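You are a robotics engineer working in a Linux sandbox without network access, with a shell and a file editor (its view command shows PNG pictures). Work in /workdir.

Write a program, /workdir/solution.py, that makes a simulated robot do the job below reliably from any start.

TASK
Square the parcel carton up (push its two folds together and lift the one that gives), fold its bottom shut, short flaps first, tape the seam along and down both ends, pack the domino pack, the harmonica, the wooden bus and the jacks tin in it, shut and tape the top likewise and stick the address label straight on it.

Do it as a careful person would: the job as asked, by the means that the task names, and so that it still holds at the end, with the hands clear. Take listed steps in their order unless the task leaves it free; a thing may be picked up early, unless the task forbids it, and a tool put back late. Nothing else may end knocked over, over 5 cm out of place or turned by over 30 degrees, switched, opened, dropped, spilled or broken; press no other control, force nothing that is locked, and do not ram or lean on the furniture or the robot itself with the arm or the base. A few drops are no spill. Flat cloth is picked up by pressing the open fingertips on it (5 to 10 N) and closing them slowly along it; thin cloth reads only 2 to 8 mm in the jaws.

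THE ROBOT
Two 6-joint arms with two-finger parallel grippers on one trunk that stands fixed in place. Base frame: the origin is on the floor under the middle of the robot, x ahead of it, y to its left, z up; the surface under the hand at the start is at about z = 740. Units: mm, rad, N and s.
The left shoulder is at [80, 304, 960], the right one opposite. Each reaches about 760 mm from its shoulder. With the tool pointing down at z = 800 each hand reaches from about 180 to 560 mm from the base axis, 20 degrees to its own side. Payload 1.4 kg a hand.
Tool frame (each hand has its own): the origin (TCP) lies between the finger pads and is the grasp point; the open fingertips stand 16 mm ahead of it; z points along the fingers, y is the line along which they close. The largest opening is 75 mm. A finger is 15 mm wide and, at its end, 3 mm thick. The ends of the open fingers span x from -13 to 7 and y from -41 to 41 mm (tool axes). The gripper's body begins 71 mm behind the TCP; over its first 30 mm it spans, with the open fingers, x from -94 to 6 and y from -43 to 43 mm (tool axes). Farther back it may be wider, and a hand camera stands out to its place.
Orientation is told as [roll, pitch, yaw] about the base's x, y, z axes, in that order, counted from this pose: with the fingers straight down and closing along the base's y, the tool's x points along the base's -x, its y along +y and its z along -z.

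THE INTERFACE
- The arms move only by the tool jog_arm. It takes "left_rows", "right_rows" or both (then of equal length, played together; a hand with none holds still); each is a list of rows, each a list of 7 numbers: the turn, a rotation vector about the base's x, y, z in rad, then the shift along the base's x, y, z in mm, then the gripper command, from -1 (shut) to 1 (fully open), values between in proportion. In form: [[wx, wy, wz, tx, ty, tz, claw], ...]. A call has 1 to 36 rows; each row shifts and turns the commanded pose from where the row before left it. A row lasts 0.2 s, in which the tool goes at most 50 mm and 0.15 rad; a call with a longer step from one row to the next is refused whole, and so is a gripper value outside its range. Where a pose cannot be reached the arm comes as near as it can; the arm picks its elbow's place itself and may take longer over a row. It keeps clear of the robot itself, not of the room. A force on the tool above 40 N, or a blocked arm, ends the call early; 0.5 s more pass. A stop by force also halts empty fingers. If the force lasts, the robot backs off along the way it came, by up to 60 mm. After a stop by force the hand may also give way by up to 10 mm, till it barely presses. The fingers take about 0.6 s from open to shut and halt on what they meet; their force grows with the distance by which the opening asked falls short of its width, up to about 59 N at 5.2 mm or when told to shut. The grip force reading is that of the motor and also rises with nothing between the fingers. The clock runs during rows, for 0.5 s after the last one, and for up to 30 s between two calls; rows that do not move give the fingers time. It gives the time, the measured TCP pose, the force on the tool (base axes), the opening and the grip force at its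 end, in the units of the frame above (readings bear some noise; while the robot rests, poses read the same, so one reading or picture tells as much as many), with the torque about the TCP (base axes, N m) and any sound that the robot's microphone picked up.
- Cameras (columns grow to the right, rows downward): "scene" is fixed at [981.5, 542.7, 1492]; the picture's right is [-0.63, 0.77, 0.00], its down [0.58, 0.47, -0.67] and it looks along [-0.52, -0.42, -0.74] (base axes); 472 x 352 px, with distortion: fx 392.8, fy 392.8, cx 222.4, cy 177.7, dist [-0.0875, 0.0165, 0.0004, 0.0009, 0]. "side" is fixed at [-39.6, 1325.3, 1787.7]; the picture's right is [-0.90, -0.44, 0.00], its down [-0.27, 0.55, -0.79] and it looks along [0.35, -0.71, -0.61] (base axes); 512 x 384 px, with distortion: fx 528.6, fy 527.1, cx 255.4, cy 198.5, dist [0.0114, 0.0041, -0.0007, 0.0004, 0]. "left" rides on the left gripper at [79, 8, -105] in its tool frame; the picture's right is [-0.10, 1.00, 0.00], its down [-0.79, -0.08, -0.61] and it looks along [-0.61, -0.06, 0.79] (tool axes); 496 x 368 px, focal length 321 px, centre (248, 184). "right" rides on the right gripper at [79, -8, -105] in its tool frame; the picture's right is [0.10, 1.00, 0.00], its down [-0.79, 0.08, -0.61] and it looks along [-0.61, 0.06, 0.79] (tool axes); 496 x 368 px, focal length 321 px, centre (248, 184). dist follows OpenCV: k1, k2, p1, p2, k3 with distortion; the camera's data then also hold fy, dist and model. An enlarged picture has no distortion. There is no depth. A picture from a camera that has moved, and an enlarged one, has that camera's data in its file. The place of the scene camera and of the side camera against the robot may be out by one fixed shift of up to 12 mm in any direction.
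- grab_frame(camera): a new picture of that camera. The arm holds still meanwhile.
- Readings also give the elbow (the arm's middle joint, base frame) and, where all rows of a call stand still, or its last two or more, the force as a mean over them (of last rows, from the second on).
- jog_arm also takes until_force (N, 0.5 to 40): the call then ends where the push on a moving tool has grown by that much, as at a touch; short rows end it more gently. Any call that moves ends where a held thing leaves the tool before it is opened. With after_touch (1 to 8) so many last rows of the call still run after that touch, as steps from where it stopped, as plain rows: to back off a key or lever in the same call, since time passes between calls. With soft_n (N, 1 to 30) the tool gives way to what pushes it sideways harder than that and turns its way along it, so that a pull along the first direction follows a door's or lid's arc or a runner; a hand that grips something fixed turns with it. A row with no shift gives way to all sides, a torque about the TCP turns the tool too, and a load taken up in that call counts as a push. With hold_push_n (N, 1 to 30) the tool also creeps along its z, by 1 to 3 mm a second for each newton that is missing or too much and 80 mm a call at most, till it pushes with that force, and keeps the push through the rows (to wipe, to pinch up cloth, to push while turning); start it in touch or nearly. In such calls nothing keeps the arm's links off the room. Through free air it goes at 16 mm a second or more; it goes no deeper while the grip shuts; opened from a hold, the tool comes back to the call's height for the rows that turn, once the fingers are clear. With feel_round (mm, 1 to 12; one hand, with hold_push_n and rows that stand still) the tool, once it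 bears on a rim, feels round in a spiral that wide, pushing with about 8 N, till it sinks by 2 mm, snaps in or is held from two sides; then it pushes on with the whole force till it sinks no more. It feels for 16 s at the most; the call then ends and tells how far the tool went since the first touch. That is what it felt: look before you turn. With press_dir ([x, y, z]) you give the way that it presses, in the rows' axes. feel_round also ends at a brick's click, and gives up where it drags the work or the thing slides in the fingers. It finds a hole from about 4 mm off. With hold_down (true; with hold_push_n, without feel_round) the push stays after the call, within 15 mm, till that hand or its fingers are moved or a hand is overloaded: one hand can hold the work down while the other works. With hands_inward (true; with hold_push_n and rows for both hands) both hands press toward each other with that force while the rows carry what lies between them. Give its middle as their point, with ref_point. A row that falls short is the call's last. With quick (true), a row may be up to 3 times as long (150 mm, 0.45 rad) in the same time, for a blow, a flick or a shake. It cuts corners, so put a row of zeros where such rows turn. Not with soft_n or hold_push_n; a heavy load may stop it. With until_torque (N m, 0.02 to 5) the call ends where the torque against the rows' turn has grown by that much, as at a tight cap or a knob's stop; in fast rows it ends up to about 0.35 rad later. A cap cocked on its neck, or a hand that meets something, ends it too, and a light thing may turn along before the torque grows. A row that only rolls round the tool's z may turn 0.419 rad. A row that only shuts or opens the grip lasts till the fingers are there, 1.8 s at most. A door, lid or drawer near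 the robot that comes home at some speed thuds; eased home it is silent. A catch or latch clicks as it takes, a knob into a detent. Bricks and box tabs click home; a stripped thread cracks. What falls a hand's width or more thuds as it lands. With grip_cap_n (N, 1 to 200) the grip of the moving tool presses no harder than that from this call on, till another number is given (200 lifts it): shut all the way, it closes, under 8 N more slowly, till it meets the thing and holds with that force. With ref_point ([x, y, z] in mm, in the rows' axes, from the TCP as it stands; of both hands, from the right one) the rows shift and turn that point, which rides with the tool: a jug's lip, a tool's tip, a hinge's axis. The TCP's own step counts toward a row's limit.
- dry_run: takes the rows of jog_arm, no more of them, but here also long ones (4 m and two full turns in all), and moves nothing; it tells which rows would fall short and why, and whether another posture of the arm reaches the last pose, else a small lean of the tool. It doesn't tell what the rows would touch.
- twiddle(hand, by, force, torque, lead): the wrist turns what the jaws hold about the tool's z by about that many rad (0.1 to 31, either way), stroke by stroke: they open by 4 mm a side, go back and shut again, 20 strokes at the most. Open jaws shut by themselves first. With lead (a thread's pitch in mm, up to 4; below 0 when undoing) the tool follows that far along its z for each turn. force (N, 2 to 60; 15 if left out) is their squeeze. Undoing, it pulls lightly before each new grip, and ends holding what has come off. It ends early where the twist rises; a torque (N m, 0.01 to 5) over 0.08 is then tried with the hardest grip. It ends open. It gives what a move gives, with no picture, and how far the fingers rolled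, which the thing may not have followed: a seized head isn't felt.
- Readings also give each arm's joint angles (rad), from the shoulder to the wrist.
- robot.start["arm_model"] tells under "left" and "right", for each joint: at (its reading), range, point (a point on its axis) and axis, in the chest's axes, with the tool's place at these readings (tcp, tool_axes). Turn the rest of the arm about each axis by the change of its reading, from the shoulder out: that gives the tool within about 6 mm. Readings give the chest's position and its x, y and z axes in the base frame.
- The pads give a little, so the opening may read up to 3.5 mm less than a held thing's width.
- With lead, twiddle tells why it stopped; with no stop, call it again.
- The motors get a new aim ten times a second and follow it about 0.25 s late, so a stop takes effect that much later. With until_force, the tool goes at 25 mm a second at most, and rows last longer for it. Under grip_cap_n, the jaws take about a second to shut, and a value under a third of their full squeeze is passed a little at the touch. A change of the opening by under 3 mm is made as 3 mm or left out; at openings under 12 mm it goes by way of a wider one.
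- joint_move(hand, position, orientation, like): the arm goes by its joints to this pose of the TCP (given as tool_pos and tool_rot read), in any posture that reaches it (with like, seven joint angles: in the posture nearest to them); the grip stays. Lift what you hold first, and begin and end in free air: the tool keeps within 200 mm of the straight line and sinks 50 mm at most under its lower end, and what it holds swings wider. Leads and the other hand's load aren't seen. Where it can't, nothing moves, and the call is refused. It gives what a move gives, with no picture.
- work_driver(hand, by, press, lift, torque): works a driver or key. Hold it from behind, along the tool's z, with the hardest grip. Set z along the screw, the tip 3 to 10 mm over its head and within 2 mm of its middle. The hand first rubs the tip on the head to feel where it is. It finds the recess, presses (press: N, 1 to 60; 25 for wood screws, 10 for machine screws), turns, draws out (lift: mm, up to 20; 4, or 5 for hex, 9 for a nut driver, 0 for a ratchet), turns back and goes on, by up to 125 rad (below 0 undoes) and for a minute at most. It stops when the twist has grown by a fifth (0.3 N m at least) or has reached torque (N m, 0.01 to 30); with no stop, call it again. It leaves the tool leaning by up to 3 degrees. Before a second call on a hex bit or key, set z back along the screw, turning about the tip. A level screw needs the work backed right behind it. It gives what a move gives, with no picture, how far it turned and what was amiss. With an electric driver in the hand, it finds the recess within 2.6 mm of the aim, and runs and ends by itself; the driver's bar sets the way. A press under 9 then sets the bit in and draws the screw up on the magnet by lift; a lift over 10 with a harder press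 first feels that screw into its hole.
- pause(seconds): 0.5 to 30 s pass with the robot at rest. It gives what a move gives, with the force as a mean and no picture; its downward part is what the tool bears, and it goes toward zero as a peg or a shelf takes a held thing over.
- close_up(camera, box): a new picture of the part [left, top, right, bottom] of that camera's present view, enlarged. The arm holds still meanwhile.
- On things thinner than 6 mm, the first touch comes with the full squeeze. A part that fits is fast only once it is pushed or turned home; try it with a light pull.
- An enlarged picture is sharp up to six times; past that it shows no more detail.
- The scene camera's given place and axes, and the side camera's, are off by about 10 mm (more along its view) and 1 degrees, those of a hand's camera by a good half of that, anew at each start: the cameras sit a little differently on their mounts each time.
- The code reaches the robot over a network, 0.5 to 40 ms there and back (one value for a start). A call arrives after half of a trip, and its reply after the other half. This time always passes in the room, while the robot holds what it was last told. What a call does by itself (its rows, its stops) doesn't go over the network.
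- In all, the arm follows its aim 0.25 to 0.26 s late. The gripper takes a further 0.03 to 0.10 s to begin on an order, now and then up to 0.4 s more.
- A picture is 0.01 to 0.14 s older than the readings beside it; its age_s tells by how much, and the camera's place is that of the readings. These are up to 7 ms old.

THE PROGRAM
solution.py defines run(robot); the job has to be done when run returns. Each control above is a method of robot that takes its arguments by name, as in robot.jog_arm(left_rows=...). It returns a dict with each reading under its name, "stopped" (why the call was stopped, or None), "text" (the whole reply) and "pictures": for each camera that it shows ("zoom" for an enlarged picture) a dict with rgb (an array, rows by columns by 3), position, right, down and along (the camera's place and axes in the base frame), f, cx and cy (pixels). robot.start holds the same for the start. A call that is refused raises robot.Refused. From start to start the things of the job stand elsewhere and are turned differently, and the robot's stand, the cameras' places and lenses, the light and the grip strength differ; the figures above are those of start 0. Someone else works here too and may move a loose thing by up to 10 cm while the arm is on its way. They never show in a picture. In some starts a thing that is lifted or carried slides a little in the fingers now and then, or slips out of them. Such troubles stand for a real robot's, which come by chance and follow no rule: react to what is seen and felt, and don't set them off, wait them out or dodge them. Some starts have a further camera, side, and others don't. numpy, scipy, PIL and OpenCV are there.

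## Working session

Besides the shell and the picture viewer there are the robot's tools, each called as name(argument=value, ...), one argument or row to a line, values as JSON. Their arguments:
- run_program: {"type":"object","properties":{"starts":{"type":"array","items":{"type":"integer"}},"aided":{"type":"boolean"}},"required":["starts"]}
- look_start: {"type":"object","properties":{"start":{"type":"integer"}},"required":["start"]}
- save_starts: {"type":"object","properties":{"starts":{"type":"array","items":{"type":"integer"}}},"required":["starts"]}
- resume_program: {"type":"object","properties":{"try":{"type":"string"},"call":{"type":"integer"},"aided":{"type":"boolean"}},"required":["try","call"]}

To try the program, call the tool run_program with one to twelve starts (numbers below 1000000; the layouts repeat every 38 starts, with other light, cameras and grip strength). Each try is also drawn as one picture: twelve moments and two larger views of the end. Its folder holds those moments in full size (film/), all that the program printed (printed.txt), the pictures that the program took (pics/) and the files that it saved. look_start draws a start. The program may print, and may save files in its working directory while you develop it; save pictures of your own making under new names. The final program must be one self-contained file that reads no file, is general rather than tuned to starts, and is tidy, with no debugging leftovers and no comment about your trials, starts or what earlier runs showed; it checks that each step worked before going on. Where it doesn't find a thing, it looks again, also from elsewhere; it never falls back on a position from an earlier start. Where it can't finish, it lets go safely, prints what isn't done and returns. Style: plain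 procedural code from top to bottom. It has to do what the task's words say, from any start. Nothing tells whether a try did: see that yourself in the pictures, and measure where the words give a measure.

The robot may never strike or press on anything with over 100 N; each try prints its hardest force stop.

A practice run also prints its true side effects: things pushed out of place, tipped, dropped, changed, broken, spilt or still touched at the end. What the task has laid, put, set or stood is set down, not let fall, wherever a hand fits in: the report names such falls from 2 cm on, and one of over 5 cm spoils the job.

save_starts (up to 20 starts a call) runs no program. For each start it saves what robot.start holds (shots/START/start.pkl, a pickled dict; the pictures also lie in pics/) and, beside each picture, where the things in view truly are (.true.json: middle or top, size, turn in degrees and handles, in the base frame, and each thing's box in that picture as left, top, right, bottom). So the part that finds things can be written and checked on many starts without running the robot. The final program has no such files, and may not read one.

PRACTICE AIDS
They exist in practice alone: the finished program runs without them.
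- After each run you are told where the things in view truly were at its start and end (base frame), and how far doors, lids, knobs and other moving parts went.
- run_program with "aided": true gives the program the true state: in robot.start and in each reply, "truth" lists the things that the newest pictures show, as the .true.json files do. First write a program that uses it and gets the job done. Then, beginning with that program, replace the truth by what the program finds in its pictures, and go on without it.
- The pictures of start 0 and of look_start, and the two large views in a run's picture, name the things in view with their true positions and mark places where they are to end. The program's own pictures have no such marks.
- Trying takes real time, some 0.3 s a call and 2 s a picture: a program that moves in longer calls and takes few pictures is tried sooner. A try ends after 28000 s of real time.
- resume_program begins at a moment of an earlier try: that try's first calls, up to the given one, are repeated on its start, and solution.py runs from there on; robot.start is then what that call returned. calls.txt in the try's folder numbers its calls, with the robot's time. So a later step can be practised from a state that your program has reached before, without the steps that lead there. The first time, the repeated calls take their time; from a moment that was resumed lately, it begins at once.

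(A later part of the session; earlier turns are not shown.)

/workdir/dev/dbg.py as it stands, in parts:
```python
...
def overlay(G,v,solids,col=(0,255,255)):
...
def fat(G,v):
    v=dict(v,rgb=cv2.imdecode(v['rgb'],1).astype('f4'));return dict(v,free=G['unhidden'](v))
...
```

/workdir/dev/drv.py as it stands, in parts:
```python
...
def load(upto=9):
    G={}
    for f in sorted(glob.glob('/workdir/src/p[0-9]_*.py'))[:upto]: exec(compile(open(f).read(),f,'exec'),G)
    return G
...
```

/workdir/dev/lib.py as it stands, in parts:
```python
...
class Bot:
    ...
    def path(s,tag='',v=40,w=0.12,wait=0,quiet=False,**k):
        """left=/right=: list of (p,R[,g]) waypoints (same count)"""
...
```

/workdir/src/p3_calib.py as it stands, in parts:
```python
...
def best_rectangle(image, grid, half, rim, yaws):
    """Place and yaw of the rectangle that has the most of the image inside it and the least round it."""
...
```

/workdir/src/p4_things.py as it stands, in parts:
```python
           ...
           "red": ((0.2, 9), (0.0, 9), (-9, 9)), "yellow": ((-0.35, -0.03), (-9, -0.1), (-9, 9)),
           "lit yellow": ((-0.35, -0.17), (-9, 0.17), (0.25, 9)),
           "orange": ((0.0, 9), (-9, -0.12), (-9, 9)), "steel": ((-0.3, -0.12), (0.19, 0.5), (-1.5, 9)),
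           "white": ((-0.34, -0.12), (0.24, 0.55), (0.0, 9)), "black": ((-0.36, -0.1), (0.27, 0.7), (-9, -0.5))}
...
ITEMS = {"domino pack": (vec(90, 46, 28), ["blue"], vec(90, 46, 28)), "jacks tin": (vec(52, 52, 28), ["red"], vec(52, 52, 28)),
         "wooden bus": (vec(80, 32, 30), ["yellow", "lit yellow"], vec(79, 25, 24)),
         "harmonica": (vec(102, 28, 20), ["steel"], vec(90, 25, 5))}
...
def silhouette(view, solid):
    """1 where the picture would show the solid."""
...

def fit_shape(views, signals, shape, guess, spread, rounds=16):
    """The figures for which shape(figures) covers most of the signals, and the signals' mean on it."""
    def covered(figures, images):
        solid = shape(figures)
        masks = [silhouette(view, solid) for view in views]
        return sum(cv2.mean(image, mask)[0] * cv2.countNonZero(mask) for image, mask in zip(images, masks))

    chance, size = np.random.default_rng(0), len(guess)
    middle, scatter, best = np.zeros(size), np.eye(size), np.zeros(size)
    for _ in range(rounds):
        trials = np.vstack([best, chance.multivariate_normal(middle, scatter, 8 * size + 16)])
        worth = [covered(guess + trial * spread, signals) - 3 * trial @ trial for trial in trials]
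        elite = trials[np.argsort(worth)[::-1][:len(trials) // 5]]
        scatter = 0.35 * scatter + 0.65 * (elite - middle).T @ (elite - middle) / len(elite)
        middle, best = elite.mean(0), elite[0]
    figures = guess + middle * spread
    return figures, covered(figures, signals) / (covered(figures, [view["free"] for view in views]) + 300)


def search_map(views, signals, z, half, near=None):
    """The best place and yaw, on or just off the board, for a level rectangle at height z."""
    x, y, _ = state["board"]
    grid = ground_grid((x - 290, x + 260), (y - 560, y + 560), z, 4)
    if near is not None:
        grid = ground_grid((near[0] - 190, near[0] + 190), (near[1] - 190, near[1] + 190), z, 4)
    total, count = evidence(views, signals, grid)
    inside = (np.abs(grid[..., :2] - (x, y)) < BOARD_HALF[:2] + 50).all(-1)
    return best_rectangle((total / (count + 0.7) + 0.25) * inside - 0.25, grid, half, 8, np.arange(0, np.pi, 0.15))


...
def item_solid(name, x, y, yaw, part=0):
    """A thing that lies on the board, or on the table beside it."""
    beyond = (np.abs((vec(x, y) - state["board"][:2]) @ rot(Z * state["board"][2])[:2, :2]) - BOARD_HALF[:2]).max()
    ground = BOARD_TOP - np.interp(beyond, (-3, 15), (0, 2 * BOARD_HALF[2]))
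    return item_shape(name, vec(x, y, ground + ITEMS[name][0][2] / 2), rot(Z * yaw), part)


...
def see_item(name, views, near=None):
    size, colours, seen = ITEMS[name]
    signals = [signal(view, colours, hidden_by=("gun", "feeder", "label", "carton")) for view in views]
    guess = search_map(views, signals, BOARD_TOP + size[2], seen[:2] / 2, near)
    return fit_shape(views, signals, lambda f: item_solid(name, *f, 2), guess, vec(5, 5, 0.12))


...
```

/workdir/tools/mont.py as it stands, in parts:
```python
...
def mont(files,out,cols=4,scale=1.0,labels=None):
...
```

```bash
cd /workdir; cat dev/t_items.py dev/t_item.py dev/t_tint.py; cat dev/feas.py; cat solution.py
```

```text
"""refit all saved item reports with the present code: python t_items.py [run glob] [name part]"""
import sys;sys.path.insert(0,'/workdir/dev')
from dbg import *
G=load();S=G['state']
def job(f):
    R=pickle.load(open(f,'rb'));S.update(R['state']);t=R['tag'];n=t.replace('held ','')
    if n not in G['ITEMS'] or n not in R['T']: return
    V=[fat(G,v) for v in R['views']];out=[]
    if 'held' in t:
        G['snapshot']=lambda h:V[0];G['report']=lambda tag,v,fd,q:out.extend((fd,q));S['held']=G['vec'](8,14,0);G['measure_held'](n);fd,q=out
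        e=(fd[0][0]-gauge(G,R['all'],S['board'])(R['T'][n])[0])@V[0]['tool'][1];a=0
    else:
        fd,q=G['see_item'](n,V);c,y=gauge(G,R['all'],S['board'])(R['T'][n]);e=(fd[:2]-c[:2])@G['rot'](G['Z']*y)[:2,:2];a=np.degrees(G['wrap'](fd[2]-y,np.pi))*(n!='jacks tin')
    return t,q,e,a,f[14:].split('/')[0].replace('start','')+':'+f.split('/')[-1][:3]
if __name__=='__main__':
    from multiprocessing import Pool
    F=[f for f in sorted(glob.glob(f'/workdir/runs/{sys.argv[1]}_*/rep/*.pkl')) if any(k.replace(' ','_') in f for k in G['ITEMS']) and (len(sys.argv)<3 or sys.argv[2] in f)]
    O=[o for o in Pool(2).map(job,F) if o]
    for t in sorted({o[0] for o in O}):
        a=[o for o in O if o[0]==t];good=[o for o in a if np.linalg.norm(o[2])<20]
        print(t,len(a),'q min %.2f med %.2f'%(min(o[1] for o in good),np.median([o[1] for o in good])),'mean',np.mean([o[2] for o in good],0),'sd',np.std([o[2] for o in good],0),
              'odd:',*['%s q%.2f %s %.0f;'%(o[4],o[1],o[2].round(),o[3]) for o in a if (np.linalg.norm(o[2])>7 or abs(o[3])>4)==(o[1]>.45)][:8])
import sys;sys.path.insert(0,'/workdir/dev');sys.path.insert(0,'/workdir/tools')
from dbg import *;from mont import mont
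G=load();ims=[]
for a in sys.argv[1:]:
    r,s,n,k=a.replace(':','_').split('_')
    R=pickle.load(open(glob.glob(f'/workdir/runs/{r}_start{s}/rep/{int(n):03d}_*{k}*.pkl')[0],'rb'));G['state'].update(R['state'])
    v=fat(G,R['views'][-1]);name=R['tag'].replace('held ','');sol=R['found'] if 'held' in R['tag'] else G['item_solid'](name,*R['found'])
    s=G['item_signal'](name,v) if 'item_signal' in G else G['signal'](v,[G['ITEMS'][name][1]])
    px,d=G['project'](v,sol[0][0]);h=int(75*321/d);u,w=px.astype(int)
    for im in(overlay(G,v,[]),overlay(G,dict(v,rgb=np.dstack([s*120+128]*3)),[sol],(0,0,255))):
        ims.append(cv2.resize(np.pad(im,((400,400),(400,400),(0,0)))[400+w-h:400+w+h,400+u-h:400+u+h],(160,160),interpolation=cv2.INTER_AREA))
mont(ims,'/workdir/v/a.png',6,1,['']*len(ims))
import sys;sys.path.insert(0,'/workdir/dev')
from dbg import *
G=load();name=sys.argv[1]
for f in sorted(glob.glob('/workdir/runs/0*/rep/*_%s.pkl'%name.replace(' ','_'))):
    R=pickle.load(open(f,'rb'));G['state'].update(R['state'])
    if name not in R['T'] or 'held' in f or len(R['views'])>1: continue
    v=fat(G,R['views'][-1]);c,y=gauge(G,R['all'],G['state']['board'])(R['T'][name]);h=G['ITEMS'][name][0]/2
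    m=(G['silhouette'](v,[(c+[0,0,h[2]],G['rot'](G['Z']*y),h*[.7,.5,0])])>0)&(v['free']>.9)
    G['coloured'](v,['card']);t=v['tints']
    if m.sum()>20: print(f[14:-4][:22],np.percentile(t[m],[5,50,95],axis=0).T.round(2).tolist(),v['rgb'][m].mean(0).round())
"""offline: run the steps with a perfect robot on the true layouts; report reach and clearance"""
import sys;sys.path.insert(0,'/workdir/dev')
from drv import *;import lib,traceback
def setup(s):
    G=load();S=G['state'];T=lib.alltruth(s);H=G['HANDS'];vec=G['vec']
    r0=pickle.load(open(f'/workdir/shots/{s}/start.pkl','rb'));r0={k:v for k,v in r0.items() if k!='pictures'}
    class Rb: start=r0;Refused=KeyError
    G['begin'](Rb);E,B,F=pickle.load(open('/workdir/dev/cache_0.pkl','rb'))
    for h in H:
        k=pickle.load(open(f'/workdir/shots/0/start.pkl','rb'))['pictures'][h];r=pickle.load(open(f'/workdir/shots/0/start.pkl','rb'))
        p,R=vec(*r[h+'_tool_pos']),lib.Rrpy(r[h+'_tool_rot']);S['mount'][h]=R.T@(k['position']-p),R.T@G['axes'](k['right'],k['down'],k['along'])
    b=T['packing board'];c=T['parcel carton'];yaw=np.radians(c['yaw']+90);cc=vec(*c['centre'])-G['rot'](G['Z']*yaw)@G['Y']*75
    B=vec(*b['centre'][:2],np.radians(b['yaw']+90));xy=lambda n,d=0:vec(*T[n]['centre'][:2],np.radians(T[n]['yaw']+d))
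    lab=xy('address label',90) if 'address label' in T else vec(B[0]+68,B[1]+310,0)
    G['furnish'](B,vec(*cc[:2],yaw),xy('red tape gun'),lab)
    S['items']={}
    for n in G['ITEMS']:
        G['note_item'](n,xy(n) if n in T else vec(*(B[:2]+{'domino pack':(-130,420),'wooden bus':(20,-430),'jacks tin':(-30,300),'harmonica':(-130,270)}[n]),.3))
    W={};S['reading']=dict(r0,text='',stopped=None)
    def note(k,v,what):
        if v<W.get(k,(1e9,))[0]: W[k]=(v,what)
    def command(name,**kw):
        r=S['reading']
        if name!='jog_arm': return r
        P={h:G['read_pose'](h) for h in H};n=len(next(v for k,v in kw.items() if 'rows' in k))
        for i in range(n):
            for h in H:
                if h+'_rows' in kw:
                    w=np.array(kw[h+'_rows'][i]);P[h]=P[h][0]+w[3:6],G['rot'](w[:3])@P[h][1];S['opening'][h]=o=(w[6]+1)*37.5
                    assert np.linalg.norm(w[:3])<=.15 and np.linalg.norm(w[3:6])<=50
                    r[h+'_grip_width']=o if o>0 else S.get('width',3)
            if i%2==0 or i==n-1:
                Q={h:G['joints_for'](h,*P[h]) for h in H};Bl={h:G['arm_balls'](h,Q[h][0],G['tool_balls'](h)) for h in H}
                note('gap',G['balls_gap'](*Bl.values()),'')
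                for h in H:
                    if h+'_rows' not in kw: continue
                    note('ik',Q[h][1]*100,h[0]+str(int(np.minimum(Q[h][0]-G['JOINT_LOW'],G['JOINT_HIGH']-Q[h][0]).argmin())))
                    note('trunk',G['own_room'](h,Q[h][0],Bl[h]),h[0])
                    for k,sol in S['solids'].items():
                        if k not in('carton','table',S.get('touch')): note('room',(G['distances'](Bl[h][4:,:3],G['stack'](sol))-Bl[h][4:,3]).min(),h[0]+':'+k[:5]+':'+[f.name for f in traceback.extract_stack() if 'src/p' in f.filename and f.name not in('play','move')][-1]+str(P[h][0][2].round()))
        for h in H: r[h+'_tool_pos']=P[h][0];r[h+'_tool_rot']=lib.rpy_of(P[h][1])
        W['rows']=(W.get('rows',(0,))[0]+n,'');return r
    def see_carton(**k):
        m=G['carton_frame'](*S['carton'])[0];G['look']({h:m+G['Z']*25 for h in H},450,1.2);return S['carton'][1]
    def see_flat():
        G['look']({h:vec(*S['flat'][:2],749)+G['Y']*60*G['SIDE'][h] for h in H},360,1.0,1.2);return S['flat']
    def find_gun():
        G['look']({'right':vec(*S['gun'][:2],749)},330,0,1.3);S['width']=22;S['touch']='gun';return S['gun']
    def see_item(n,v,near=None): S['width']=G['ITEMS'][n][0][1];S['touch']=n;return S['items'][n].copy(),1
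    def see_label(v): S['touch']='label';return S['label'],1
    G.update(see_item=see_item,see_label=see_label,measure_held=lambda n:0)
    sa=G['set_aside']
    def set_aside(n,w): a=S['items'][n];sa(n,w);W['aside %s %s %s>%s'%(n[:4],np.round(w,1),(a-S['board'])[:2].round(),((S['items'][n]-S['board'])*[1,1,10]).round())]=(-1,'')
    G['set_aside']=set_aside
    fr=G['find_route'];jl=G['joint_line']
    def find_route(*a):
        n=[0]
        def j(*b): n[0]+=1;return jl(*b)
        G['joint_line']=j;r=fr(*a);note('tries',-n[0]//3,'');return r
    G.update(find_route=find_route,command=command,report=lambda *a:0,snapshot=lambda h:None,see_carton=see_carton,see_flat=see_flat,find_gun=find_gun,measure_gun_in_hand=lambda:0)
    return G,S,W,T
def go(s,patch=None,last=99):
    G,S,W,T=setup(s);o=f"{s} {S['board'][:2].round()}";t=time.time()
    if patch: patch(G)
    for name,step in G['STEPS'][1:last]:
        W.clear();S['width']=3;S['touch']=None
        try: step()
        except RuntimeError as e: o+=f'\n   FAIL {name}: {e} @{traceback.extract_tb(e.__traceback__)[2].name}';break
        bad=[f'{k} {v:.0f}{w}' for k,(v,w) in W.items() if v<dict(ik=3,gap=9,trunk=0,room=3,rows=0,tries=-100).get(k,0)]
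        if step.__name__=='place_flat' and W['rows'][0]>40: o+=' slid %.0f'%G['room_to_raise'](S['flat'])
        if bad: o+=f' | {name[-12:]}: '+' '.join(bad)
    return o+' %.0fs'%(time.time()-t)
if __name__=='__main__':
    from multiprocessing import Pool
    for o in Pool(2).imap(go,[int(a) for a in sys.argv[1:]] or range(38)): print(o,flush=True)
import sys;sys.path.insert(0,'/workdir/dev')
import dbg
def run(robot): dbg.main(robot)
```

```bash
cd /workdir; export OMP_NUM_THREADS=1; cat > dev/t_item.py <<'E'
"""crops of item refits: RUN_START:CALL:namepart ..."""
import sys;sys.path.insert(0,'/workdir/dev');sys.path.insert(0,'/workdir/tools')
from dbg import *;from mont import mont
G=load();ims=[];S=G['state']
for a in sys.argv[1:]:
    r,s,n,k=a.replace(':','_').split('_')
    R=pickle.load(open(glob.glob(f'/workdir/runs/{r}_start{s}/rep/{int(n):03d}_*{k}*.pkl')[0],'rb'));S.update(R['state'])
    V=[fat(G,v) for v in R['views']];name=R['tag'].replace('held ','');got=[];fs=G['fit_shape']
    def spy(views,signals,shape,*a,**k):
        f,q=fs(views,signals,shape,*a,**k);got[:]=signals,shape(f),q;return f,q
    G['fit_shape']=spy;G['report']=lambda *a:0;G['snapshot']=lambda h:V[0]
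    print(a,G['measure_held'](name) if 'held' in R['tag'] else G['see_item'](name,V),got[2]);G['fit_shape']=fs
    sol=got[1];i=max(range(len(V)),key=lambda i:(G['silhouette'](V[i],sol)*V[i]['free']).sum());v=V[i];s=got[0][i]
    px,d=G['project'](v,sol[0][0]);h=int(95*321/d);u,w=px.astype(int)
    for im in(overlay(G,v,[]),overlay(G,dict(v,rgb=np.dstack([s*120+128]*3)),[sol],(0,0,255))):
        ims.append(cv2.resize(np.pad(im,((400,400),(400,400),(0,0)))[400+w-h:400+w+h,400+u-h:400+u+h],(240,240),interpolation=cv2.INTER_AREA))
mont(ims,'/workdir/v/a.png',4,1,['']*len(ims))
E
ls runs/089_start8/rep | head -20; timeout 100 python3 dev/t_item.py 089_8:32:harm 089_34:234:bus
```

```text
030_survey.pkl
032_domino_pack.pkl
032_harmonica.pkl
032_jacks_tin.pkl
034_harmonica.pkl
036_wooden_bus.pkl
038_wooden_bus.pkl
040_wooden_bus.pkl
042_wooden_bus.pkl
044_wooden_bus.pkl
046_wooden_bus.pkl
089_8:32:harm (array([205.8, 363.7,   1.4]), 0.9154560995697814) 0.9154560995697814
089_34:234:bus None 0.18024274615658273
```

View /workdir/v/a.png

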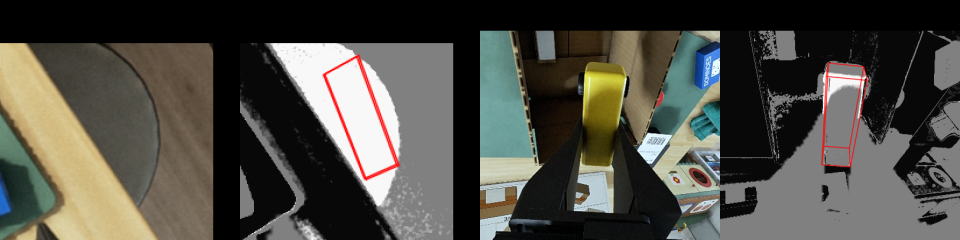

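```bash
cd /workdir; export OMP_NUM_THREADS=1; cat > /tmp/a.py <<'E'
import sys;sys.path.insert(0,'/workdir/dev')
from dbg import *
G=load();S=G['state']
for f in sorted(glob.glob('/workdir/runs/0*/rep/*held_wooden*.pkl')):
    R=pickle.load(open(f,'rb'));S.update(R['state']);v=fat(G,R['views'][0]);G['coloured'](v,['card']);t=v['tints']
    m=G['silhouette'](v,R['found'])>0;ys,xs=np.nonzero(m);x=int(np.median(xs))
    print(f)
    for y in range(ys.min(),ys.max(),18): print(y,t[y,x].round(2),v['rgb'][y,x],v['free'][y,x])
E
timeout 60 python3 /tmp/a.py
```

```text
/workdir/runs/089_start34/rep/234_held_wooden_bus.pkl
52 [ 0.1 -0.3 -1. ] [65. 53. 29.] 1.0
70 [ 0.  -1.3 -0.1] [147. 128.  26.] 1.0
88 [-0.1 -0.8  0.3] [202. 198.  66.] 1.0
106 [ 0.  -1.4 -0.2] [140. 123.  21.] 1.0
124 [ 0.1 -1.5 -0.3] [127. 110.  16.] 1.0
142 [ 0.1 -1.5 -0.3] [122. 105.  15.] 1.0
160 [ 0.1 -1.6 -0.5] [98. 84. 11.] 1.0
178 [ 0.  -1.2 -0.9] [67. 59. 11.] 1.0
196 [ 0.1 -1.3 -1. ] [60. 51.  7.] 1.0
214 [ 0.  -1.  -0.8] [70. 62. 15.] 1.0
```

```bash
cd /workdir; export OMP_NUM_THREADS=1; python3 - <<'E'
import re
f='src/p4_things.py';s=open(f).read()
s=s.replace('''           "lit yellow": ((-0.35, -0.17), (-9, 0.17), (0.25, 9)),
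''','''           "lit yellow": ((-0.35, -0.17), (-9, 0.17), (0.25, 9)), "deep yellow": ((-0.35, 0.18), (-9, -0.65), (-9, 9)),
''').replace('["yellow", "lit yellow"]','["yellow", "lit yellow", "deep yellow"]')
s=s.replace('''def fit_shape(views, signals, shape, guess, spread, rounds=16):
    """The figures for which shape(figures) covers most of the signals, and the signals' mean on it."""
    def covered(figures, images):
        solid = shape(figures)
        masks = [silhouette(view, solid) for view in views]
        return sum(cv2.mean(image, mask)[0] * cv2.countNonZero(mask) for image, mask in zip(images, masks))

''','''def covered(views, images, solid):
    """The sum of the views' images over the solid's silhouettes."""
    masks = [silhouette(view, solid) for view in views]
    return sum(cv2.mean(image, mask)[0] * cv2.countNonZero(mask) for image, mask in zip(images, masks))


def likeness(views, signals, solid):
    """The signals' mean on the solid: near 1 where it is truly there."""
    return covered(views, signals, solid) / (covered(views, [view["free"] for view in views], solid) + 300)


def fit_shape(views, signals, shape, guess, spread, rounds=16):
    """The figures for which shape(figures) covers most of the signals, and their likeness."""
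''').replace('worth = [covered(guess + trial * spread, signals) - 3','worth = [covered(views, signals, shape(guess + trial * spread)) - 3')
s=s.replace('''    return figures, covered(figures, signals) / (covered(figures, [view["free"] for view in views]) + 300)''','''    return figures, likeness(views, signals, shape(figures))''')
s=s.replace('''    return fit_shape(views, signals, lambda f: item_solid(name, *f, 2), guess, vec(5, 5, 0.12))
''','''    figures, quality = fit_shape(views, signals, lambda f: item_solid(name, *f, 2), guess, vec(5, 5, 0.12))
    solid = item_solid(name, *figures, 2)
    wider = [(middle, R, half + vec(14, 14, 0)) for middle, R, half in solid]
    return figures, quality * (covered(views, signals, wider) < 1.45 * covered(views, signals, solid))
''').replace('< BOARD_HALF[:2] + 50).all(-1)\n    return best_rectangle((total','< BOARD_HALF[:2] + (35, 50)).all(-1)\n    return best_rectangle((total')
open(f,'w').write(s)
E
timeout 300 python3 dev/t_items.py 089; cd dev; timeout 250 python3 feas.py 14 12 34 0 8 21
```

```text
domino pack 5 q min 0.68 med 0.70 mean [-1.5  0.8] sd [0.8 1.8] odd:
harmonica 15 q min 0.80 med 0.87 mean [-1.   2.4] sd [2.5 1.4] odd: 089_8:034 q0.90 [-8.  1.] -0;
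held domino pack 1 q min 0.72 med 0.72 mean [-2.  -2.2  0.2] sd [0. 0. 0.] odd:
held harmonica 1 q min 0.69 med 0.69 mean [-3.5 -3.9  2.8] sd [0. 0. 0.] odd:
held jacks tin 1 q min 0.87 med 0.87 mean [-2.1 -3.2  0.6] sd [0. 0. 0.] odd:
held wooden bus 1 q min 0.90 med 0.90 mean [-3.5 -0.9 -1.1] sd [0. 0. 0.] odd:
jacks tin 8 q min 0.53 med 0.79 mean [0.4 2. ] sd [2.  1.9] odd:
wooden bus 11 q min 0.65 med 0.70 mean [-0.1  0.7] sd [1.1 2.1] odd:
14 [351.  45.] slid 2 | e the bottom: trunk -7r | tape the top: trunk -7r room -3r:beyon:tape_seam998.0 25s
12 [419.  79.] slid 16 | e the bottom: gap 8 | he jacks tin: aside jack [ 5.1 -0.4 -0.2] [ -6. 295.]>[-45. 270.  20.] -1 | tape the top: gap 8 28s
34 [516. -71.] slid 22 | e the bottom: gap 8 | he harmonica: aside harm [0.  0.  0.2] [-131.  250.]>[-135.  270.  -20.] -1 | e wooden bus: aside wood [0.  0.  0.2] [  31. -428.]>[-135. -240.  -10.] -1 | tape the top: gap 7 28s
0 [518.  73.] | ar the board: aside harm [0. 0. 0.] [-190.  178.]>[-75. 390.  20.] -1 | n for taping: ik 0r3 | e the bottom: gap 8 | e wooden bus: aside wood [3.1 0.3 0.5] [ 113. -404.]>[-135. -240.   -0.] -1 | tape the top: gap 8 27s
8 [458. -68.] | ar the board: aside harm [3.1 0.2 0. ] [-154.   86.]>[-75. 270. -20.] -1 | e the bottom: gap 8 | e wooden bus: aside wood [0.  0.3 0.2] [ 112. -447.]>[ -75. -390.    0.] -1 | tape the top: gap 7 26s
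21 [410.  84.] slid 16 | n for taping: ik 2r3 | e the bottom: gap 8 | s long flaps: room 2r:gun:travel_joints849.0 | tape the top: gap 8 25s
```

run_program(
  starts=[0,8,12,14,34],
  aided=true,
)

```text
start 0: the program ran to its end; ended at 1287 s after 429 calls; force stops 0; side effects: none; picture: runs/090_start0/film.png
truly, at the start (base frame, mm): parcel carton middle [517.0, 148.0, 751.0], turned -89.0 degrees; domino pack middle [355.0, 418.0, 763.0], turned 24.0 degrees; parcel carton inside top [477.0, 148.0, 827.0], turned -89.0 degrees; harmonica middle [328.0, 251.0, 757.0], turned 107.0 degrees; wooden bus middle [631.0, -331.0, 764.0], turned 180.0 degrees; jacks tin middle [474.0, 353.0, 763.0], turned -79.0 degrees; address label middle [582.0, 384.0, 824.0], turned -89.0 degrees; parcel carton back bottom flap middle [435.0, -3.0, 760.0], turned to 0.0 degrees (shut 90.0, open 0.0); parcel carton right bottom flap middle [439.0, -38.0, 753.0], turned to -0.0 degrees (shut 90.0, open 0.0); parcel carton left bottom flap middle [437.0, 182.0, 757.0], turned to 0.0 degrees (shut 90.0, open 0.0); parcel carton front bottom flap middle [433.0, 147.0, 751.0], turned to 0.0 degrees (shut 90.0, open 0.0); parcel carton back wall middle [519.0, -2.0, 760.0], turned to 178.0 degrees (shut 90.0, open 0.0); parcel carton left wall middle [517.0, 183.0, 757.0], turned to 2.0 degrees (shut 90.0, open 0.0); label feeder middle [615.0, 384.0, 786.0], turned -89.0 degrees; packing board middle [518.0, 73.0, 744.0], turned -89.0 degrees; red tape gun middle [505.0, -228.0, 778.0], turned 3.0 degrees
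truly, at the end (base frame, mm): parcel carton middle [407.0, 5.0, 796.0], turned 25.0 degrees; domino pack middle [444.0, -64.0, 770.0], turned 24.0 degrees; parcel carton inside top [439.0, -65.0, 757.0], turned 25.0 degrees; harmonica middle [457.0, -109.0, 766.0], turned 25.0 degrees; jacks tin middle [445.0, -64.0, 798.0], turned 176.0 degrees; address label middle [432.0, -25.0, 844.0], turned -67.0 degrees; parcel carton front top flap middle [423.0, -30.0, 842.0], turned to 90.4 degrees (shut 90.0, open 0.0); parcel carton left top flap middle [374.0, -93.0, 836.0], turned to 93.7 degrees (shut 90.0, open 0.0); parcel carton back top flap middle [461.0, -97.0, 842.0], turned to 90.2 degrees (shut 90.0, open 0.0); parcel carton right top flap middle [510.0, -34.0, 836.0], turned to 93.0 degrees (shut 90.0, open 0.0); parcel carton left wall middle [340.0, -110.0, 796.0], turned to 87.4 degrees (shut 90.0, open 0.0); parcel carton back wall middle [477.0, -132.0, 796.0], turned to 92.6 degrees (shut 90.0, open 0.0); red tape gun middle [509.0, -226.0, 778.0], turned 3.0 degrees; parcel carton right wall middle [544.0, -17.0, 796.0], turned to 87.4 degrees (shut 90.0, open 0.0); parcel carton left bottom flap middle [374.0, -93.0, 754.0], turned to 89.7 degrees (shut 90.0, open 0.0); parcel carton front bottom flap middle [423.0, -30.0, 751.0], turned to 90.0 degrees (shut 90.0, open 0.0)
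truly, parts that move: parcel carton back bottom flap turns from 90 (shut) to 0 (open) degrees: 0 at the start, -6.1 to 90.4 on the way, 90 at the end; parcel carton right bottom flap turns from 90 (shut) to 0 (open) degrees: -0 at the start, -0 to 156.5 on the way, 89.7 at the end; parcel carton left bottom flap turns from 90 (shut) to 0 (open) degrees: 0 at the start, -0.3 to 155.4 on the way, 89.7 at the end; parcel carton front bottom flap turns from 90 (shut) to 0 (open) degrees: 0 at the start, -0.6 to 90.4 on the way, 90 at the end; parcel carton back wall turns from 90 (shut) to 0 (open) degrees: 178 at the start, 49.7 to 178 on the way, 92.6 at the end; parcel carton left wall turns from 90 (shut) to 0 (open) degrees: 2 at the start, 2 to 130.3 on the way, 87.4 at the end; parcel carton left top flap turns from 90 (shut) to 0 (open) degrees: 0 at the start, 0 to 156.8 on the way, 93.7 at the end; parcel carton front top flap turns from 90 (shut) to 0 (open) degrees: 0 at the start, 0 to 90.4 on the way, 90.4 at the end
FAILED stick the label on RuntimeError('the carton is not where or how it should be')

start 8: the program ran to its end; ended at 1166 s after 404 calls; force stops 0; side effects: none; picture: runs/090_start8/film.png
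truly, at the start (base frame, mm): parcel carton middle [460.0, 7.0, 751.0], turned -91.0 degrees; domino pack middle [360.0, 336.0, 763.0], turned -15.0 degrees; parcel carton inside top [420.0, 7.0, 827.0], turned -91.0 degrees; harmonica middle [304.0, 18.0, 759.0], turned 97.0 degrees; wooden bus middle [570.0, -515.0, 764.0], turned -41.0 degrees; jacks tin middle [476.0, 356.0, 763.0], turned 163.0 degrees; address label middle [533.0, 240.0, 824.0], turned -91.0 degrees; parcel carton back bottom flap middle [373.0, -141.0, 760.0], turned to 0.0 degrees (shut 90.0, open 0.0); parcel carton back wall middle [456.0, -143.0, 760.0], turned to 178.0 degrees (shut 90.0, open 0.0); parcel carton front bottom flap middle [376.0, 8.0, 751.0], turned to 0.0 degrees (shut 90.0, open 0.0); packing board middle [458.0, -68.0, 744.0], turned -91.0 degrees; teal painting shirt middle [431.0, 529.0, 772.0], its own corners (two of the hem, then the upper outer ends) [[346.0, 515.0, 742.0], [423.0, 533.0, 741.0], [479.0, 431.0, 741.0], [374.0, 603.0, 741.0]], the middle of its top edge [521.0, 502.0, 742.0], 20% lying open; parcel carton left bottom flap middle [381.0, 43.0, 757.0], turned to 0.0 degrees (shut 90.0, open 0.0); parcel carton left wall middle [461.0, 42.0, 757.0], turned to 2.0 degrees (shut 90.0, open 0.0); parcel carton back top flap middle [540.0, -145.0, 760.0], turned to 0.0 degrees (shut 90.0, open 0.0); parcel carton front top flap middle [544.0, 5.0, 751.0], turned to 0.0 degrees (shut 90.0, open 0.0)
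truly, at the end (base frame, mm): parcel carton middle [433.0, -16.0, 796.0], turned 20.0 degrees; domino pack middle [464.0, -86.0, 770.0], turned 21.0 degrees; parcel carton inside top [460.0, -88.0, 757.0], turned 20.0 degrees; harmonica middle [477.0, -131.0, 766.0], turned -160.0 degrees; wooden bus middle [437.0, -48.0, 769.0], turned 24.0 degrees; jacks tin middle [462.0, -90.0, 798.0], turned 139.0 degrees; address label middle [531.0, 238.0, 824.0], turned -97.0 degrees; label feeder middle [566.0, 239.0, 786.0], turned -91.0 degrees; teal painting shirt middle [431.0, 529.0, 772.0], its own corners (two of the hem, then the upper outer ends) [[346.0, 515.0, 742.0], [423.0, 533.0, 741.0], [479.0, 431.0, 741.0], [374.0, 603.0, 741.0]], the middle of its top edge [521.0, 502.0, 742.0], 20% lying open; parcel carton left top flap middle [393.0, -111.0, 838.0], turned to 90.9 degrees (shut 90.0, open 0.0); parcel carton back top flap middle [479.0, -122.0, 842.0], turned to 90.3 degrees (shut 90.0, open 0.0); parcel carton front top flap middle [447.0, -52.0, 842.0], turned to 90.3 degrees (shut 90.0, open 0.0); parcel carton left wall middle [358.0, -126.0, 796.0], turned to 87.6 degrees (shut 90.0, open 0.0); parcel carton back wall middle [492.0, -158.0, 796.0], turned to 92.4 degrees (shut 90.0, open 0.0); parcel carton right top flap middle [532.0, -63.0, 836.0], turned to 93.5 degrees (shut 90.0, open 0.0); red tape gun middle [436.0, -372.0, 778.0], turned 0.0 degrees
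truly, parts that move: parcel carton back bottom flap turns from 90 (shut) to 0 (open) degrees: 0 at the start, -4.5 to 90.4 on the way, 90 at the end; parcel carton back wall turns from 90 (shut) to 0 (open) degrees: 178 at the start, 48.9 to 178 on the way, 92.4 at the end; parcel carton front bottom flap turns from 90 (shut) to 0 (open) degrees: 0 at the start, -0.8 to 90.4 on the way, 90 at the end; parcel carton left bottom flap turns from 90 (shut) to 0 (open) degrees: 0 at the start, -0.3 to 156.6 on the way, 89.7 at the end; parcel carton left wall turns from 90 (shut) to 0 (open) degrees: 2 at the start, 2 to 131.1 on the way, 87.6 at the end; parcel carton back top flap turns from 90 (shut) to 0 (open) degrees: 0 at the start, -8.4 to 90.4 on the way, 90.3 at the end; parcel carton front top flap turns from 90 (shut) to 0 (open) degrees: 0 at the start, -12 to 90.4 on the way, 90.3 at the end; parcel carton left top flap turns from 90 (shut) to 0 (open) degrees: 0 at the start, 0 to 152.1 on the way, 90.9 at the end
FAILED stick the label on RuntimeError('the label cannot be taken')

start 12: the program ran to its end; ended at 752 s after 269 calls; force stops 1, the hardest at 49 N; side effects: none; picture: runs/090_start12/film.png
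truly, at the start (base frame, mm): parcel carton middle [422.0, 154.0, 751.0], turned -92.0 degrees; domino pack middle [306.0, 440.0, 763.0], turned -8.0 degrees; parcel carton inside top [382.0, 156.0, 827.0], turned -92.0 degrees; harmonica middle [291.0, 337.0, 759.0], turned -143.0 degrees; wooden bus middle [488.0, -358.0, 764.0], turned -6.0 degrees; jacks tin middle [413.0, 374.0, 763.0], turned -158.0 degrees; address label middle [497.0, 387.0, 824.0], turned -92.0 degrees; parcel carton back bottom flap middle [333.0, 7.0, 760.0], turned to 0.0 degrees (shut 90.0, open 0.0); parcel carton back wall middle [417.0, 5.0, 760.0], turned to 178.0 degrees (shut 90.0, open 0.0); parcel carton left bottom flap middle [343.0, 192.0, 757.0], turned to 0.0 degrees (shut 90.0, open 0.0); parcel carton front bottom flap middle [338.0, 157.0, 751.0], turned to 0.0 degrees (shut 90.0, open 0.0); packing board middle [419.0, 79.0, 744.0], turned -92.0 degrees; parcel carton back top flap middle [501.0, 2.0, 760.0], turned to 0.0 degrees (shut 90.0, open 0.0); parcel carton left wall middle [423.0, 190.0, 757.0], turned to 2.0 degrees (shut 90.0, open 0.0); red tape gun middle [393.0, -221.0, 778.0], turned 0.0 degrees; parcel carton front top flap middle [505.0, 152.0, 751.0], turned to 0.0 degrees (shut 90.0, open 0.0)
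truly, at the end (base frame, mm): parcel carton middle [355.0, 103.0, 796.0], turned 31.0 degrees; domino pack middle [403.0, 39.0, 770.0], turned 33.0 degrees; harmonica middle [429.0, -5.0, 766.0], turned -147.0 degrees; wooden bus middle [376.0, 75.0, 768.0], turned 33.0 degrees; jacks tin middle [440.0, 389.0, 763.0], turned -148.0 degrees; address label middle [502.0, 391.0, 824.0], turned -94.0 degrees; label feeder middle [535.0, 389.0, 786.0], turned -94.0 degrees; teal painting shirt middle [381.0, 679.0, 772.0], its own corners (two of the hem, then the upper outer ends) [[296.0, 665.0, 742.0], [373.0, 683.0, 741.0], [429.0, 581.0, 741.0], [324.0, 753.0, 741.0]], the middle of its top edge [471.0, 652.0, 742.0], 20% lying open; parcel carton right wall middle [494.0, 98.0, 796.0], turned to 87.4 degrees (shut 90.0, open 0.0); parcel carton front top flap middle [353.0, 107.0, 880.0], turned to -6.1 degrees (shut 90.0, open 0.0); parcel carton right top flap middle [493.0, 98.0, 876.0], turned to 0.1 degrees (shut 90.0, open 0.0); packing board middle [420.0, 80.0, 744.0], turned -92.0 degrees; parcel carton right bottom flap middle [462.0, 77.0, 755.0], turned to 90.0 degrees (shut 90.0, open 0.0); parcel carton front bottom flap middle [375.0, 71.0, 751.0], turned to 90.3 degrees (shut 90.0, open 0.0); red tape gun middle [392.0, -223.0, 778.0], turned -1.0 degrees; parcel carton back bottom flap middle [421.0, 8.0, 751.0], turned to 90.3 degrees (shut 90.0, open 0.0)
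truly, parts that move: parcel carton back bottom flap turns from 90 (shut) to 0 (open) degrees: 0 at the start, -5.3 to 90.4 on the way, 90.3 at the end; parcel carton back wall turns from 90 (shut) to 0 (open) degrees: 178 at the start, 48.3 to 178 on the way, 92.6 at the end; parcel carton left bottom flap turns from 90 (shut) to 0 (open) degrees: 0 at the start, -0.8 to 156 on the way, 90 at the end; parcel carton front bottom flap turns from 90 (shut) to 0 (open) degrees: 0 at the start, -0.4 to 90.4 on the way, 90.3 at the end; parcel carton back top flap turns from 90 (shut) to 0 (open) degrees: 0 at the start, -1.4 to 23.2 on the way, -0.6 at the end; parcel carton left wall turns from 90 (shut) to 0 (open) degrees: 2 at the start, 2 to 131.7 on the way, 87.4 at the end; parcel carton front top flap turns from 90 (shut) to 0 (open) degrees: 0 at the start, -6.2 to 17.8 on the way, -6.1 at the end; parcel carton left top flap turns from 90 (shut) to 0 (open) degrees: 0 at the start, 0 to 0.8 on the way, 0.7 at the end
FAILED pack the jacks tin RuntimeError('a move was cut short (stopped in row 3 (left hand): the force on the tool passed its limit at 49 N (the readings are from after the stop

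start 14: the program ran to its end; ended at 421 s after 148 calls; force stops 0; side effects: parcel back bottom is still touched; parcel front bottom is still touched; picture: runs/090_start14/film.png
truly, at the start (base frame, mm): parcel carton middle [353.0, 120.0, 751.0], turned -91.0 degrees; domino pack middle [242.0, 479.0, 763.0], turned -151.0 degrees; parcel carton inside top [313.0, 121.0, 827.0], turned -91.0 degrees; harmonica middle [219.0, 308.0, 759.0], turned -77.0 degrees; wooden bus middle [288.0, -402.0, 764.0], turned 35.0 degrees; jacks tin middle [335.0, 373.0, 763.0], turned -4.0 degrees; address label middle [426.0, 354.0, 824.0], turned -91.0 degrees; parcel carton back bottom flap middle [266.0, -28.0, 760.0], turned to 0.0 degrees (shut 90.0, open 0.0); parcel carton back wall middle [349.0, -30.0, 760.0], turned to 178.0 degrees (shut 90.0, open 0.0); packing board middle [351.0, 45.0, 744.0], turned -91.0 degrees; parcel carton front bottom flap middle [269.0, 122.0, 751.0], turned to 0.0 degrees (shut 90.0, open 0.0); parcel carton left bottom flap middle [274.0, 157.0, 757.0], turned to 0.0 degrees (shut 90.0, open 0.0); parcel carton left wall middle [354.0, 155.0, 757.0], turned to 2.0 degrees (shut 90.0, open 0.0); parcel carton back top flap middle [433.0, -32.0, 760.0], turned to 0.0 degrees (shut 90.0, open 0.0); label feeder middle [459.0, 353.0, 786.0], turned -91.0 degrees; parcel carton front top flap middle [437.0, 118.0, 751.0], turned to 0.0 degrees (shut 90.0, open 0.0)
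truly, at the end (base frame, mm): parcel carton middle [404.0, 25.0, 870.0], turned -166.0 degrees; domino pack middle [242.0, 479.0, 763.0], turned -151.0 degrees; parcel carton inside top [423.0, -50.0, 910.0], turned -166.0 degrees; harmonica middle [219.0, 308.0, 759.0], turned -77.0 degrees; wooden bus middle [288.0, -402.0, 764.0], turned 35.0 degrees; jacks tin middle [335.0, 373.0, 763.0], turned -4.0 degrees; address label middle [427.0, 357.0, 824.0], turned -92.0 degrees; parcel carton right bottom flap middle [348.0, -70.0, 910.0], turned to 93.3 degrees (shut 90.0, open 0.0); parcel carton right wall middle [311.0, -78.0, 870.0], turned to 87.4 degrees (shut 90.0, open 0.0); parcel carton back bottom flap middle [426.0, -89.0, 916.0], turned to 90.4 degrees (shut 90.0, open 0.0); parcel carton front bottom flap middle [413.0, -12.0, 916.0], turned to 90.4 degrees (shut 90.0, open 0.0); parcel carton back wall middle [435.0, -126.0, 870.0], turned to 92.6 degrees (shut 90.0, open 0.0); parcel carton right top flap middle [311.0, -78.0, 790.0], turned to -0.0 degrees (shut 90.0, open 0.0); parcel carton left bottom flap middle [491.0, -31.0, 911.0], turned to 92.3 degrees (shut 90.0, open 0.0); red tape gun middle [328.0, -255.0, 778.0], turned 1.0 degrees; parcel carton back top flap middle [435.0, -127.0, 787.0], turned to -2.1 degrees (shut 90.0, open 0.0)
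truly, parts that move: parcel carton back bottom flap turns from 90 (shut) to 0 (open) degrees: 0 at the start, -8.5 to 90.4 on the way, 90.4 at the end; parcel carton back wall turns from 90 (shut) to 0 (open) degrees: 178 at the start, 48.2 to 178 on the way, 92.6 at the end; parcel carton front bottom flap turns from 90 (shut) to 0 (open) degrees: 0 at the start, -2.7 to 90.4 on the way, 90.4 at the end; parcel carton left bottom flap turns from 90 (shut) to 0 (open) degrees: 0 at the start, -1.3 to 155.1 on the way, 92.3 at the end; parcel carton left wall turns from 90 (shut) to 0 (open) degrees: 2 at the start, 2 to 131.8 on the way, 87.4 at the end; parcel carton back top flap turns from 90 (shut) to 0 (open) degrees: 0 at the start, -2.2 to 3.9 on the way, -2.1 at the end; parcel carton front top flap turns from 90 (shut) to 0 (open) degrees: 0 at the start, 0 to 5.4 on the way, 5.4 at the end; parcel carton left top flap turns from 90 (shut) to 0 (open) degrees: 0 at the start, 0 to 0 on the way, 0 at the end
FAILED tape the bottom RuntimeError('there is no free way for the right hand')

start 34: the program ran to its end; ended at 478 s after 160 calls; force stops 0; side effects: parcel gun is still touched; picture: runs/090_start34/film.png
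truly, at the start (base frame, mm): parcel carton middle [515.0, 4.0, 751.0], turned -90.0 degrees; domino pack middle [377.0, 316.0, 763.0], turned -138.0 degrees; parcel carton inside top [476.0, 4.0, 827.0], turned -90.0 degrees; harmonica middle [385.0, 179.0, 759.0], turned -77.0 degrees; wooden bus middle [547.0, -499.0, 764.0], turned 2.0 degrees; jacks tin middle [474.0, 209.0, 763.0], turned -80.0 degrees; address label middle [582.0, 239.0, 824.0], turned -90.0 degrees; parcel carton back bottom flap middle [432.0, -146.0, 760.0], turned to 0.0 degrees (shut 90.0, open 0.0); parcel carton front bottom flap middle [431.0, 4.0, 751.0], turned to 0.0 degrees (shut 90.0, open 0.0); parcel carton back wall middle [516.0, -146.0, 760.0], turned to 178.0 degrees (shut 90.0, open 0.0); parcel carton left bottom flap middle [435.0, 39.0, 757.0], turned to 0.0 degrees (shut 90.0, open 0.0); packing board middle [516.0, -71.0, 744.0], turned -90.0 degrees; parcel carton left wall middle [515.0, 39.0, 757.0], turned to 2.0 degrees (shut 90.0, open 0.0); parcel carton back top flap middle [600.0, -146.0, 760.0], turned to 0.0 degrees (shut 90.0, open 0.0); red tape gun middle [500.0, -372.0, 778.0], turned 2.0 degrees; parcel carton front top flap middle [599.0, 4.0, 751.0], turned to 0.0 degrees (shut 90.0, open 0.0)
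truly, at the end (base frame, mm): parcel carton middle [400.0, -14.0, 870.0], turned -163.0 degrees; domino pack middle [377.0, 316.0, 763.0], turned -138.0 degrees; parcel carton inside top [422.0, -87.0, 910.0], turned -163.0 degrees; harmonica middle [385.0, 179.0, 759.0], turned -77.0 degrees; wooden bus middle [547.0, -499.0, 764.0], turned 2.0 degrees; jacks tin middle [475.0, 209.0, 763.0], turned -80.0 degrees; address label middle [582.0, 239.0, 824.0], turned -90.0 degrees; red tape gun middle [197.0, -143.0, 1094.0], turned 18.0 degrees; parcel carton right bottom flap middle [349.0, -111.0, 910.0], turned to 93.0 degrees (shut 90.0, open 0.0); parcel carton right wall middle [312.0, -120.0, 870.0], turned to 87.4 degrees (shut 90.0, open 0.0); parcel carton back bottom flap middle [427.0, -126.0, 916.0], turned to 90.4 degrees (shut 90.0, open 0.0); parcel carton front bottom flap middle [411.0, -50.0, 916.0], turned to 90.4 degrees (shut 90.0, open 0.0); teal painting shirt middle [481.0, 529.0, 772.0], its own corners (two of the hem, then the upper outer ends) [[396.0, 515.0, 742.0], [473.0, 533.0, 741.0], [529.0, 431.0, 741.0], [424.0, 603.0, 741.0]], the middle of its top edge [571.0, 502.0, 742.0], 20% lying open; parcel carton right top flap middle [312.0, -120.0, 791.0], turned to 0.2 degrees (shut 90.0, open 0.0); parcel carton back wall middle [438.0, -162.0, 870.0], turned to 92.6 degrees (shut 90.0, open 0.0); parcel carton left bottom flap middle [489.0, -65.0, 910.0], turned to 93.3 degrees (shut 90.0, open 0.0)
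truly, parts that move: parcel carton back bottom flap turns from 90 (shut) to 0 (open) degrees: 0 at the start, -4.7 to 90.4 on the way, 90.4 at the end; parcel carton front bottom flap turns from 90 (shut) to 0 (open) degrees: 0 at the start, -0.9 to 90.4 on the way, 90.4 at the end; parcel carton back wall turns from 90 (shut) to 0 (open) degrees: 178 at the start, 49.9 to 178 on the way, 92.6 at the end; parcel carton left bottom flap turns from 90 (shut) to 0 (open) degrees: 0 at the start, -0.7 to 156.3 on the way, 93.3 at the end; parcel carton left wall turns from 90 (shut) to 0 (open) degrees: 2 at the start, 2 to 130.1 on the way, 87.4 at the end; parcel carton back top flap turns from 90 (shut) to 0 (open) degrees: 0 at the start, -0.5 to 4 on the way, 0.1 at the end; parcel carton front top flap turns from 90 (shut) to 0 (open) degrees: 0 at the start, -0.1 to 3.6 on the way, 0.9 at the end; parcel carton left top flap turns from 90 (shut) to 0 (open) degrees: 0 at the start, 0 to 0 on the way, 0 at the end
FAILED tape the bottom RuntimeError('a move was cut short (out of reach)')
```

```bash
cd /workdir; grep -n "=== " runs/090_start0/log.txt | tail -3; sed -n '/stick the label/,$p' runs/090_start0/log.txt | cut -c1-170 | head -60
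```

```text
308:=== [318] fold the top's long flaps  t=898 real=992 cpu=55
330:=== [343] tape the top  t=1003 real=1078 cpu=60
380:=== [386] stick the label on  t=1138 real=1278 cpu=65
=== [386] stick the label on  t=1138 real=1278 cpu=65
  [387] l l [536. 368. 952.] F[1. 0. 0.] w74.6 
[388] label q0.96 at [571.6 387.3] 0.6 err [1.6 1.8] -0.2 tilt 0
  [389] l l [545. 408. 879.] F[-3. -1. -0.] w29.9 
  [390] l l [509. 434. 825.] F[-1. -2.  1.] w29.9 
  [391] l l [511. 427. 821.] F[ 2.  3. -1.] w29.9 
  [392] l l [514. 428. 827.] F[ 1.  1. -0.] w29.9 
  [393] l l [536. 399. 826.] F[ 1.  1. -1.] w29.9 
  [394] l l [537. 399. 830.] F[1. 1. 1.] w0.3 
  [395] l l [486. 401. 914.] F[ 2.  1. -0.] w0.3 
  [396] r r [ 332. -382. 1047.] F[-2.  2. -2.] w74.9 
  [397] l l [514. 150. 879.] F[ 2. -0. -0.] w0.3 
  [398] l l [401. -20. 938.] F[ 1. -0. -0.] w0.3 
  [399] l l [402. -17. 920.] F[-0. -1.  2.] w0.3 
  [400] l l [402. -18. 917.] F[-0.  0.  1.] w0.3 
  [401] l l [382. -27. 857.] F[-1.  1.  3.] w0.3 
  [402] r r [454. -25. 886.] F[-1. -0.  0.] w0.0 
  [403] r r [456. -24. 855.] F[-0.  1.  2.] w0.0 
  [404] r r [454. -27. 848.] F[-4. -4. 13.] w0.0 
  [405] l l [382. -29. 858.] F[ 1. -0.  0.] w11.2 
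  [406] l l [340. -13. 873.] F[ 1. -1. -3.] w11.2 
  [407] l l [319.  -1. 918.] F[ 1. -1. -1.] w11.2 
  [408] r r [457. -25. 870.] F[-0.  0. -1.] w0.0 
  [409] l l [443. 212. 937.] F[-1. -0. -1.] w11.2 
  [410] l l [ 328.  383. 1042.] F[ 0. -1. -0.] w11.2 
  [411] r r [457.  -7. 874.] F[-2. -2.  0.] w0.0 
  [412] r r [443.  15. 849.] F[-3. -2. 11.] w0.0 
  [413] r r [444.  14. 858.] F[ 1. -0. -1.] w0.0 
  [414] r r [419.   4. 862.] F[ 1. -0. -0.] w0.0 
  [415] r r [420.   4. 860.] F[ 2.  2. -1.] w0.0 
  [416] r r [398.  -6. 862.] F[-1. -2. -1.] w0.0 
  [417] r r [396.  -6. 860.] F[ 0.  0. -1.] w0.0 
  [418] r r [373. -16. 863.] F[-1. -1. -0.] w0.0 
  [419] r r [373. -17. 860.] F[ 0.  1. -2.] w0.0 
  [420] r r [374. -17. 907.] F[ 1.  1. -2.] w0.0 
  [421] rl l [ 351.   81. 1077.] F[-0.  2. -1.] w74.9 r [ 356. -205. 1082.] F[1. 0. 1.] w74.9 
[423] carton q0.38 [('dom',[2,-1,-26],0,0),('har',[-5,-48,-30],0,0),('woo',[0,46,-29],2,0),('jac',[3,-2,2],-28,0),('add',[7,39,48],88,0)] on bottom [428.6 -61.8] 24.4 sh 
  [424] lr l [ 265.   19. 1065.] F[ 0. -0.  0.] w74.9 r [ 293. -180. 1074.] F[ 1. -0.  0.] w74.9 
[426] carton q0.35 [('dom',[2,-1,-26],0,0),('har',[-5,-48,-30],0,0),('woo',[0,46,-29],2,0),('jac',[3,-2,2],-28,0),('add',[7,39,48],88,0)] on bottom [426.7 -62.4] 24.1 sh 
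  [427] lr l [ 368.   88. 1077.] F[-1. -1. -1.] w74.9 r [ 371. -210. 1083.] F[-2. -1. -2.] w74.9 
[429] carton q0.36 [('dom',[2,-1,-26],0,0),('har',[-5,-48,-30],0,0),('woo',[0,46,-29],2,0),('jac',[3,-2,2],-28,0),('add',[7,39,48],88,0)] on bottom [427.2 -61.7] 24.0 sh 
Traceback (most recent call last):
  File "/workdir/dev/dbg.py", line 54, in main
    try: step()
         ~~~~^^
  File "/workdir/src/p9_run.py", line 129, in label
    see_carton()
    ~~~~~~~~~~^^
  File "/workdir/src/p5_carton.py", line 74, in see_carton
    raise RuntimeError("the carton is not where or how it should be")
RuntimeError: the carton is not where or how it should be
```

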